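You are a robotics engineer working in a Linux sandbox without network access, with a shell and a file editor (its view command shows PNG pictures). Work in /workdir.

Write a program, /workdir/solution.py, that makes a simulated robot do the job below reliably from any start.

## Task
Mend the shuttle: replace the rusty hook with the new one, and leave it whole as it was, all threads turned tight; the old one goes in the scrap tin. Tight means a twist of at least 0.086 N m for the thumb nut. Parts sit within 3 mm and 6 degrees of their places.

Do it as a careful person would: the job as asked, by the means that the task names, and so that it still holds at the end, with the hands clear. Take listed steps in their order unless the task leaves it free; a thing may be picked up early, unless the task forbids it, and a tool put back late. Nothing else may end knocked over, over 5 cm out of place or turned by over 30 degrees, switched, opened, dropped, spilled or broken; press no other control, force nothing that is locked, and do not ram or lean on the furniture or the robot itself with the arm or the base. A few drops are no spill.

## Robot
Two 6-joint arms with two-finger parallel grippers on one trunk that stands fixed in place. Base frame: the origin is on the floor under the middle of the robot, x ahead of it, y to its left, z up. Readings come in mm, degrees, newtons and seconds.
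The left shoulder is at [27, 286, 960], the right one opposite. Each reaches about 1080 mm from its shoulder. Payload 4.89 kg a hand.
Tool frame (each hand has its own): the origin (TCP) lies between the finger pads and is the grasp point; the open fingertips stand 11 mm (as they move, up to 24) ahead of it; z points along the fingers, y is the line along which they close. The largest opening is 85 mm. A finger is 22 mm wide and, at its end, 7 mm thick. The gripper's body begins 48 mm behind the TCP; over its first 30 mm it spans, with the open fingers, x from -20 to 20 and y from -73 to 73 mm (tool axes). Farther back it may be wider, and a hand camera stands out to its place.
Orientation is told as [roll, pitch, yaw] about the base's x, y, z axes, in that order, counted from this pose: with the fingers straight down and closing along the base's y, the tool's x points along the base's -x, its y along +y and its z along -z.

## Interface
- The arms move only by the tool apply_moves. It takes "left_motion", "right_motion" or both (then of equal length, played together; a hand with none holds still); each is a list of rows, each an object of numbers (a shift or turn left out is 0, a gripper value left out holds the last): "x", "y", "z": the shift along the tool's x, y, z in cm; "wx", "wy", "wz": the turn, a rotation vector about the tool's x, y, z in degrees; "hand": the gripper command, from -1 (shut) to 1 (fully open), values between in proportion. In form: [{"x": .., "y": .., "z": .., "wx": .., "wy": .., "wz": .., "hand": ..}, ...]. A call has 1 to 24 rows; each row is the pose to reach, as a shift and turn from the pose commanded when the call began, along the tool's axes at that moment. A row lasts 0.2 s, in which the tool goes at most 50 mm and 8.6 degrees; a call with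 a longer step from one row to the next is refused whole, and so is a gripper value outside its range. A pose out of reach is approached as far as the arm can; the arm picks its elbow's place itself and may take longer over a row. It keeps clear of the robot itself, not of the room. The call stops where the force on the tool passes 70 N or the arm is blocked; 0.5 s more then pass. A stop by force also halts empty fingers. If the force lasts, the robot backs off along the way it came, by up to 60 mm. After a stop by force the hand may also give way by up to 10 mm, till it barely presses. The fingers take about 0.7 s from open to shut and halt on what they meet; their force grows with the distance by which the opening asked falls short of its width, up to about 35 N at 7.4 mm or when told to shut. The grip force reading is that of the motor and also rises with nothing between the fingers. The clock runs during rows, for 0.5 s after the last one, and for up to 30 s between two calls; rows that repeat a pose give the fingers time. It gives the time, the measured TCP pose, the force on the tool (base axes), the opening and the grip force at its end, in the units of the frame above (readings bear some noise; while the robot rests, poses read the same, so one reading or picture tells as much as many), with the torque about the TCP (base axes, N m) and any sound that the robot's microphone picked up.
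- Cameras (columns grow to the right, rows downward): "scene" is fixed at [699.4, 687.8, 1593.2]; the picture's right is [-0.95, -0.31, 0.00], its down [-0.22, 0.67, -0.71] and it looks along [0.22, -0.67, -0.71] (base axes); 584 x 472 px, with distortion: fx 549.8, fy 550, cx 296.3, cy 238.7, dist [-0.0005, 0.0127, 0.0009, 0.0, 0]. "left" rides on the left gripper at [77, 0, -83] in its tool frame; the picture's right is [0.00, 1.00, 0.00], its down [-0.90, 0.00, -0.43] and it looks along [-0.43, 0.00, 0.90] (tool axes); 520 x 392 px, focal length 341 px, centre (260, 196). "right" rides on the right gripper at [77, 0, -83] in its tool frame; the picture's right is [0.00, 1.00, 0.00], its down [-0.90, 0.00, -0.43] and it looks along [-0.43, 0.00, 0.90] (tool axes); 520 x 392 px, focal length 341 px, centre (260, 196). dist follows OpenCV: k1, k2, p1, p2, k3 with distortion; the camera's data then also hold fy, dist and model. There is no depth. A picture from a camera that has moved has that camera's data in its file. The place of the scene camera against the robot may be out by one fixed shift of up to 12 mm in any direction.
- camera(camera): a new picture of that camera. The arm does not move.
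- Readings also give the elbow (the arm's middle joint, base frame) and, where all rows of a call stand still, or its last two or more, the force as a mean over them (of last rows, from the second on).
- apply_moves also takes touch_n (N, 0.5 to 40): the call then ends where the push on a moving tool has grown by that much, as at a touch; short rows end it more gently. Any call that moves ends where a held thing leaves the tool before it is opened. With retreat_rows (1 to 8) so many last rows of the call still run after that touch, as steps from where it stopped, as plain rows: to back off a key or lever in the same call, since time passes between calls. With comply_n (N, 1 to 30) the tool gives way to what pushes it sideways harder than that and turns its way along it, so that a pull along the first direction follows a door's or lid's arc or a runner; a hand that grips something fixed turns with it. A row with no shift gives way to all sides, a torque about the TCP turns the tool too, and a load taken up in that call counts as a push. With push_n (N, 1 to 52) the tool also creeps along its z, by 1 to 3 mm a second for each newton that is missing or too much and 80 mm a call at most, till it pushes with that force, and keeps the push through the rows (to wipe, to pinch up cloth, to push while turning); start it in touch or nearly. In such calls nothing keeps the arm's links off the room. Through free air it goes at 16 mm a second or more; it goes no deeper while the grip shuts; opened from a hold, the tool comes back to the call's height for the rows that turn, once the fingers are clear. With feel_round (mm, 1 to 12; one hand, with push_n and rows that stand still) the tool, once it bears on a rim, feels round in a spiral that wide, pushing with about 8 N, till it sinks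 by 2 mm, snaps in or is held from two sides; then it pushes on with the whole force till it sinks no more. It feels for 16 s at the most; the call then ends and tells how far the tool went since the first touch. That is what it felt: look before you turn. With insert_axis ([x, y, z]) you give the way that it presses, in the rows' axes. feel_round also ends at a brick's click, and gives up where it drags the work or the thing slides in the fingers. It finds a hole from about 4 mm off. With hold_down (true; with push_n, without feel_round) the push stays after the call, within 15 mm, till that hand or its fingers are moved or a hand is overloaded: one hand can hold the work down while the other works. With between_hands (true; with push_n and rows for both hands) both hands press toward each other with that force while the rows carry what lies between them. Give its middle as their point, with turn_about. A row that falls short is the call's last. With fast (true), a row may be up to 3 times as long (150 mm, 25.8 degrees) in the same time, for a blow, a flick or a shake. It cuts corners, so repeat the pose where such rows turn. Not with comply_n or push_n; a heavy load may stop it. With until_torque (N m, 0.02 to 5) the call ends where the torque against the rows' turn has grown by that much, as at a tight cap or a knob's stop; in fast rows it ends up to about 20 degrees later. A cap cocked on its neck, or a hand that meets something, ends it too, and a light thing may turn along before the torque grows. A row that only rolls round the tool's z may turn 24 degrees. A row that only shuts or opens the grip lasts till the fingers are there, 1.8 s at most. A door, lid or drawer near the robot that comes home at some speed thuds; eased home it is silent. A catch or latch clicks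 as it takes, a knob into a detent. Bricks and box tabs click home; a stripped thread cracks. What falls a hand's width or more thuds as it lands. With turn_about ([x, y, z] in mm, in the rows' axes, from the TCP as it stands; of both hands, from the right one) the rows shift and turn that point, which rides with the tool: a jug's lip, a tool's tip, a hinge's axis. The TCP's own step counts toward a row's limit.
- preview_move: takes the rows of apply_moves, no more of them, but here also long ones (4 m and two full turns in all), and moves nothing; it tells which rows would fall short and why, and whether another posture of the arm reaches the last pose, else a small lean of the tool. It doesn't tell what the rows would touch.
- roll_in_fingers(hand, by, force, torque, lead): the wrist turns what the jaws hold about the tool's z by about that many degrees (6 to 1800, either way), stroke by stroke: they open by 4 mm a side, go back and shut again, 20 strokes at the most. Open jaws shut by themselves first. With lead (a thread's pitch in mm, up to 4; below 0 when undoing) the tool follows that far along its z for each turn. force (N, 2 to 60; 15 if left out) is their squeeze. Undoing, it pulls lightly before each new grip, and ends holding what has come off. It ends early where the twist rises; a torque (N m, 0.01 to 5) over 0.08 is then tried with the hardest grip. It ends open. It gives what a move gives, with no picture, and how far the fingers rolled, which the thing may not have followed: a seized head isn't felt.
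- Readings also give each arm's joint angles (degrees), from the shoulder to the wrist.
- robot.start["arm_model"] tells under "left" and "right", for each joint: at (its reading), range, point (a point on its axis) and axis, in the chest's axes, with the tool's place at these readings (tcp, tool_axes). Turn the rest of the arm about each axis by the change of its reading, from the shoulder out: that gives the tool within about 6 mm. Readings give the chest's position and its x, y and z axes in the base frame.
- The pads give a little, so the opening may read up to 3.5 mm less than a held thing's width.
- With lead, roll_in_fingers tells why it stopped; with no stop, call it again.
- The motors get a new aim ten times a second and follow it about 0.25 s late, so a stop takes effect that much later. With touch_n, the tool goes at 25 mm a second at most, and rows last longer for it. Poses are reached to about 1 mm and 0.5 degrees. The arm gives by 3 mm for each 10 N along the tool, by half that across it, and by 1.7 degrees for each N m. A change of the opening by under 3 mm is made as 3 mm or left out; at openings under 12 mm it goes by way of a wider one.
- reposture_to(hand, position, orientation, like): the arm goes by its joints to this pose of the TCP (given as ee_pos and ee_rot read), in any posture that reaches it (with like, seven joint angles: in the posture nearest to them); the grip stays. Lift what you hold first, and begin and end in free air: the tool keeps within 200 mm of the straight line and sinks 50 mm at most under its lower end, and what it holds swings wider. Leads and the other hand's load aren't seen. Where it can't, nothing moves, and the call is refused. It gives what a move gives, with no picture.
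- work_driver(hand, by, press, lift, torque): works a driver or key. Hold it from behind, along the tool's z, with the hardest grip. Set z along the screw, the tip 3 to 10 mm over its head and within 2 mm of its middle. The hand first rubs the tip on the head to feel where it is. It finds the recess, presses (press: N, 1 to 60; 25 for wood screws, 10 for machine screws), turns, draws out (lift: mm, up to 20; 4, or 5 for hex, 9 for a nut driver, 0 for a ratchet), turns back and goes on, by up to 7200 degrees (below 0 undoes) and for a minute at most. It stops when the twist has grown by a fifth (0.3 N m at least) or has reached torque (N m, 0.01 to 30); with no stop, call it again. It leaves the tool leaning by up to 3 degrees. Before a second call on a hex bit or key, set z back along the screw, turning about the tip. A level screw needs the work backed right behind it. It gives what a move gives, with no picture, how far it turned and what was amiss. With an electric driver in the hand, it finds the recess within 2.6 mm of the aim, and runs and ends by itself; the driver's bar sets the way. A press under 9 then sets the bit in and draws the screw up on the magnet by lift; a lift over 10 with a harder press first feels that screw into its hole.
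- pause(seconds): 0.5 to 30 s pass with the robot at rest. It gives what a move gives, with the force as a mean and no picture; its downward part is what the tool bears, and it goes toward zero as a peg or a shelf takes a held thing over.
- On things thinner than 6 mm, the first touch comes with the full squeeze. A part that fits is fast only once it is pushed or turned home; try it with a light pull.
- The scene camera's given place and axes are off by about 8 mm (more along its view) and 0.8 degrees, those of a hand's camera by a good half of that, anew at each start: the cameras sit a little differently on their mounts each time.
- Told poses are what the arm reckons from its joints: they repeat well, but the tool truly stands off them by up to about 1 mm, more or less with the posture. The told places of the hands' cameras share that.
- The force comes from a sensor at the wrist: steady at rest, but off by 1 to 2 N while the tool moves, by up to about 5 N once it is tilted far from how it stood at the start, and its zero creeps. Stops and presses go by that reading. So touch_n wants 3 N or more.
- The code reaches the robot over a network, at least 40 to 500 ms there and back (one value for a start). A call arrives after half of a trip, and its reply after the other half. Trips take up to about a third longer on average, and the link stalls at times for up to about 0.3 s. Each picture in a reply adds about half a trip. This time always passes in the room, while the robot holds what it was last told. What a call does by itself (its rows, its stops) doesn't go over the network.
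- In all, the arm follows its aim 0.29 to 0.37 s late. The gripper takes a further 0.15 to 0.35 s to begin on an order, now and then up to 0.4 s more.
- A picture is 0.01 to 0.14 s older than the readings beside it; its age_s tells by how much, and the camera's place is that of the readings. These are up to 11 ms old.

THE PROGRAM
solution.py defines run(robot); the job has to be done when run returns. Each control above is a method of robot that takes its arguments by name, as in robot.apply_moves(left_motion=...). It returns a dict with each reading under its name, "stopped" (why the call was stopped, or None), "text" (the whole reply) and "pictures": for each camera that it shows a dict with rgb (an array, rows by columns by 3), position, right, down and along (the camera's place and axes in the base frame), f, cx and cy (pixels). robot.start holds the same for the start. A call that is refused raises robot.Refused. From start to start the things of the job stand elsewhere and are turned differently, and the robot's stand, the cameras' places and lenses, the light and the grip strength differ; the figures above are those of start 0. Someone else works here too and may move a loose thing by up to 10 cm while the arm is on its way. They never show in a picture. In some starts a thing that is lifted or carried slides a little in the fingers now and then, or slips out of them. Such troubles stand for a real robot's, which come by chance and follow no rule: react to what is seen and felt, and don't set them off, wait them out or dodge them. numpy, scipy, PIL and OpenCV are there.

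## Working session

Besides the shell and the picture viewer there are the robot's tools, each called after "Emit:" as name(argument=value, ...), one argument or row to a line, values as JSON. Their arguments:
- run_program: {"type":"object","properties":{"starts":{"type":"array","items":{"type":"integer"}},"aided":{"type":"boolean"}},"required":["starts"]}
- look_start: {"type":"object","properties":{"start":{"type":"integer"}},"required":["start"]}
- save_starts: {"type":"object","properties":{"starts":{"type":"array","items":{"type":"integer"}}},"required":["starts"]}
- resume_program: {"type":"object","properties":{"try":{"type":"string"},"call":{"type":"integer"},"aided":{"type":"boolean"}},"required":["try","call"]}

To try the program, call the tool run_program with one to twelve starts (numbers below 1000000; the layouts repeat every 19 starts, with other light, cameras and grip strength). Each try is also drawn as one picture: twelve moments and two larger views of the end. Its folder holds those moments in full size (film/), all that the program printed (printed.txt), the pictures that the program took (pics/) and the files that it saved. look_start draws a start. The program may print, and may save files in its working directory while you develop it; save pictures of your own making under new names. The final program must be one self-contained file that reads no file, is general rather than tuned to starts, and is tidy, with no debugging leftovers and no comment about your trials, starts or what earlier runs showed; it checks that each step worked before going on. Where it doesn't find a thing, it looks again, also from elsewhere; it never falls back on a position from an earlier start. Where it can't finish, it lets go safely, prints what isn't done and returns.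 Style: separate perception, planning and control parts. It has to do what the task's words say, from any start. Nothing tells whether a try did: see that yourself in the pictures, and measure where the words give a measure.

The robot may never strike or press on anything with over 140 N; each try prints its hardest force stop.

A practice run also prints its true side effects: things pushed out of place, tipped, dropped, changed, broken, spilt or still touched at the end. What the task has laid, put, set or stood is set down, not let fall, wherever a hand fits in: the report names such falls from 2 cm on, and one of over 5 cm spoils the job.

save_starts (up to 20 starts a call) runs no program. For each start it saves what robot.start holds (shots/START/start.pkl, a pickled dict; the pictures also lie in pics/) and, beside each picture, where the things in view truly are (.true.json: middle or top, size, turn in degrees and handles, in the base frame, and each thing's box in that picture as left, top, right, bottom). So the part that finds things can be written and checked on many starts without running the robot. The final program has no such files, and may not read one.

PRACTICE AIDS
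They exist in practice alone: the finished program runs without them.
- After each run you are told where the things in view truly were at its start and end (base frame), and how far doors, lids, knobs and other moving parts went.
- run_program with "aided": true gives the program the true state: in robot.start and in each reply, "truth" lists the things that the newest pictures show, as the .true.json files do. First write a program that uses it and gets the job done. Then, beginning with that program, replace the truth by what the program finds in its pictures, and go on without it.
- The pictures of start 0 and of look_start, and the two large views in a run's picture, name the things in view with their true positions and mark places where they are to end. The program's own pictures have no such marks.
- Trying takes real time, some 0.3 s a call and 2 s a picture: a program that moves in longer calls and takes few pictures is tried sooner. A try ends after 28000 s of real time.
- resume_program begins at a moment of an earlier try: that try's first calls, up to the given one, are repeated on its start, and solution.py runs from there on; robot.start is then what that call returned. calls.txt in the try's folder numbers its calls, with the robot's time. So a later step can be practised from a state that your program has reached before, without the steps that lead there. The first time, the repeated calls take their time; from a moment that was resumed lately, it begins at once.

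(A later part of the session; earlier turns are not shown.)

View /tmp/m316.png

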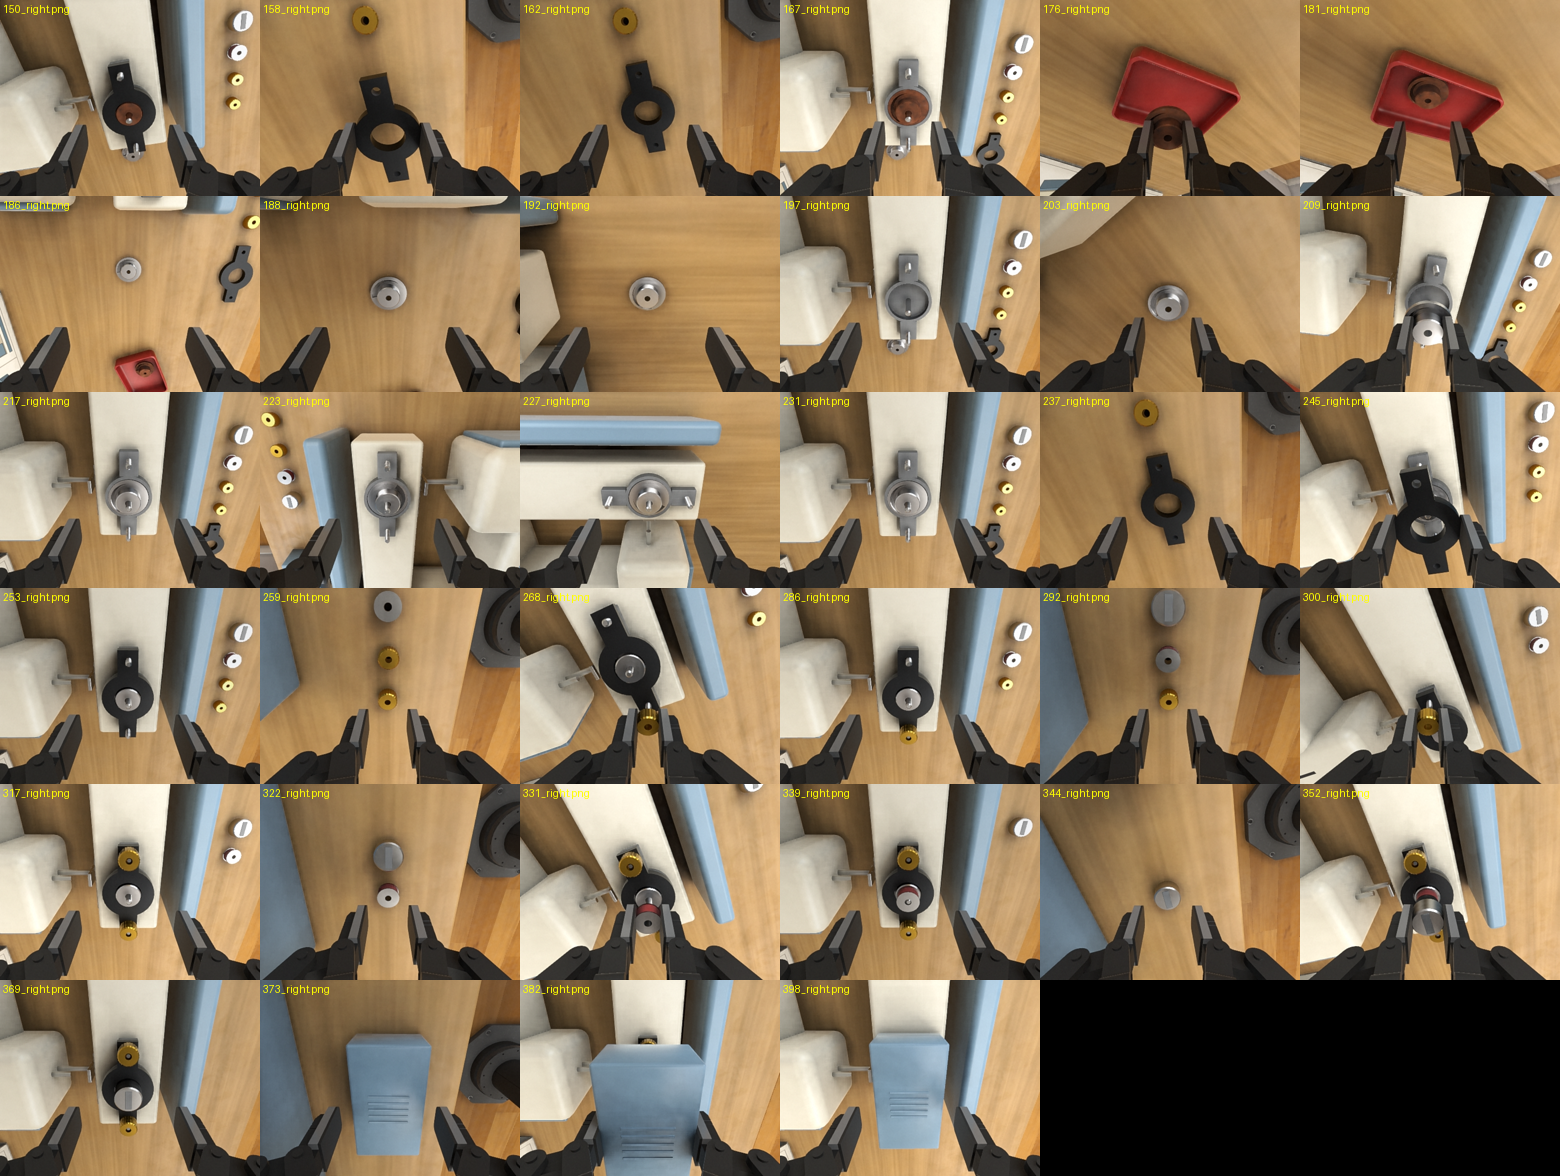

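View /tmp/m477.png

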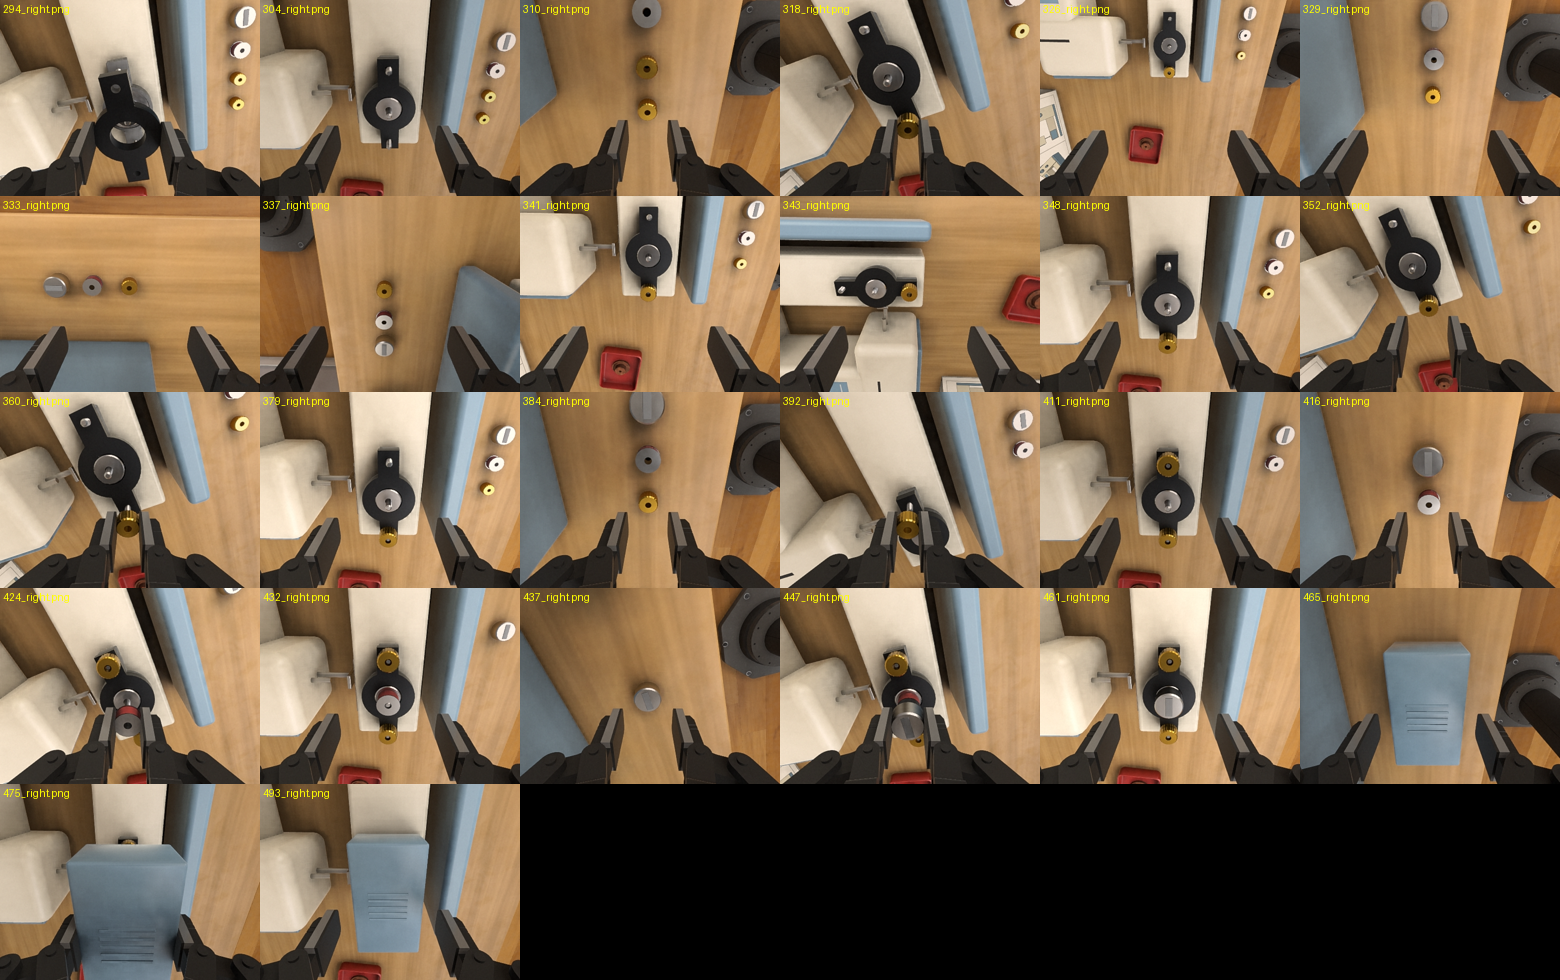

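```bash
cd /workdir; echo "lost:" $(cat runs/03[12]_*/printed.txt | grep -c "isn't between") "in" $(grep -l "isn't between" runs/03[12]_*/printed.txt | wc -l) "tries"; cat runs/03[12]_*/printed.txt | sort | uniq -c; for d in runs/03[12]_*; do cmp -s $d/solution.py solution.py || echo "differs $d"; done; grep -n -i -E "open\(|pickle|truth|\.json|imread|imwrite|np\.load|trial|debug|todo|earlier run|start [0-9]" solution.py; grep -n -E "^(import|from) " solution.py; grep -n "^# " solution.py | head -30; python3 -m py_compile solution.py && echo compiles
```

```text
lost: 20 in 14 tries
     24 The shuttle is mended, and the rusty hook is in the tin.
      3 bobbin case: it isn't between the fingers
      3 bobbin: it isn't between the fingers
      6 cover: it isn't between the fingers
      4 inner thumb nut: it isn't between the fingers
      1 new hook: it isn't between the fingers
      1 outer thumb nut: it doesn't turn tight
      3 outer thumb nut: it isn't between the fingers
8:import contextlib
9:import functools
10:import itertools
11:import re
12:from dataclasses import dataclass, field, replace
14:import cv2
15:import numpy as np
16:from scipy.ndimage import gaussian_filter1d, uniform_filter1d
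17:from scipy.spatial.transform import Rotation
19:# =============================================================================
20:# Geometry
21:# =============================================================================
268:# =============================================================================
269:# The shapes of the things
270:# =============================================================================
455:# =============================================================================
456:# Perception
457:# =============================================================================
458:# A colour is log(red/green), log(blue/green) and log(brightness), each less
459:# that of the table's wood.  A look is a range of each, with soft ends.
1014:# =============================================================================
1015:# Planning
1016:# =============================================================================
1030:# ---- the arms ---------------------------------------------------------------
1109:# ---- grasps -----------------------------------------------------------------
1234:# ---- landings ---------------------------------------------------------------
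1311:# ---- routes -----------------------------------------------------------------
1383:# =============================================================================
1384:# Control
1385:# =============================================================================
compiles
```

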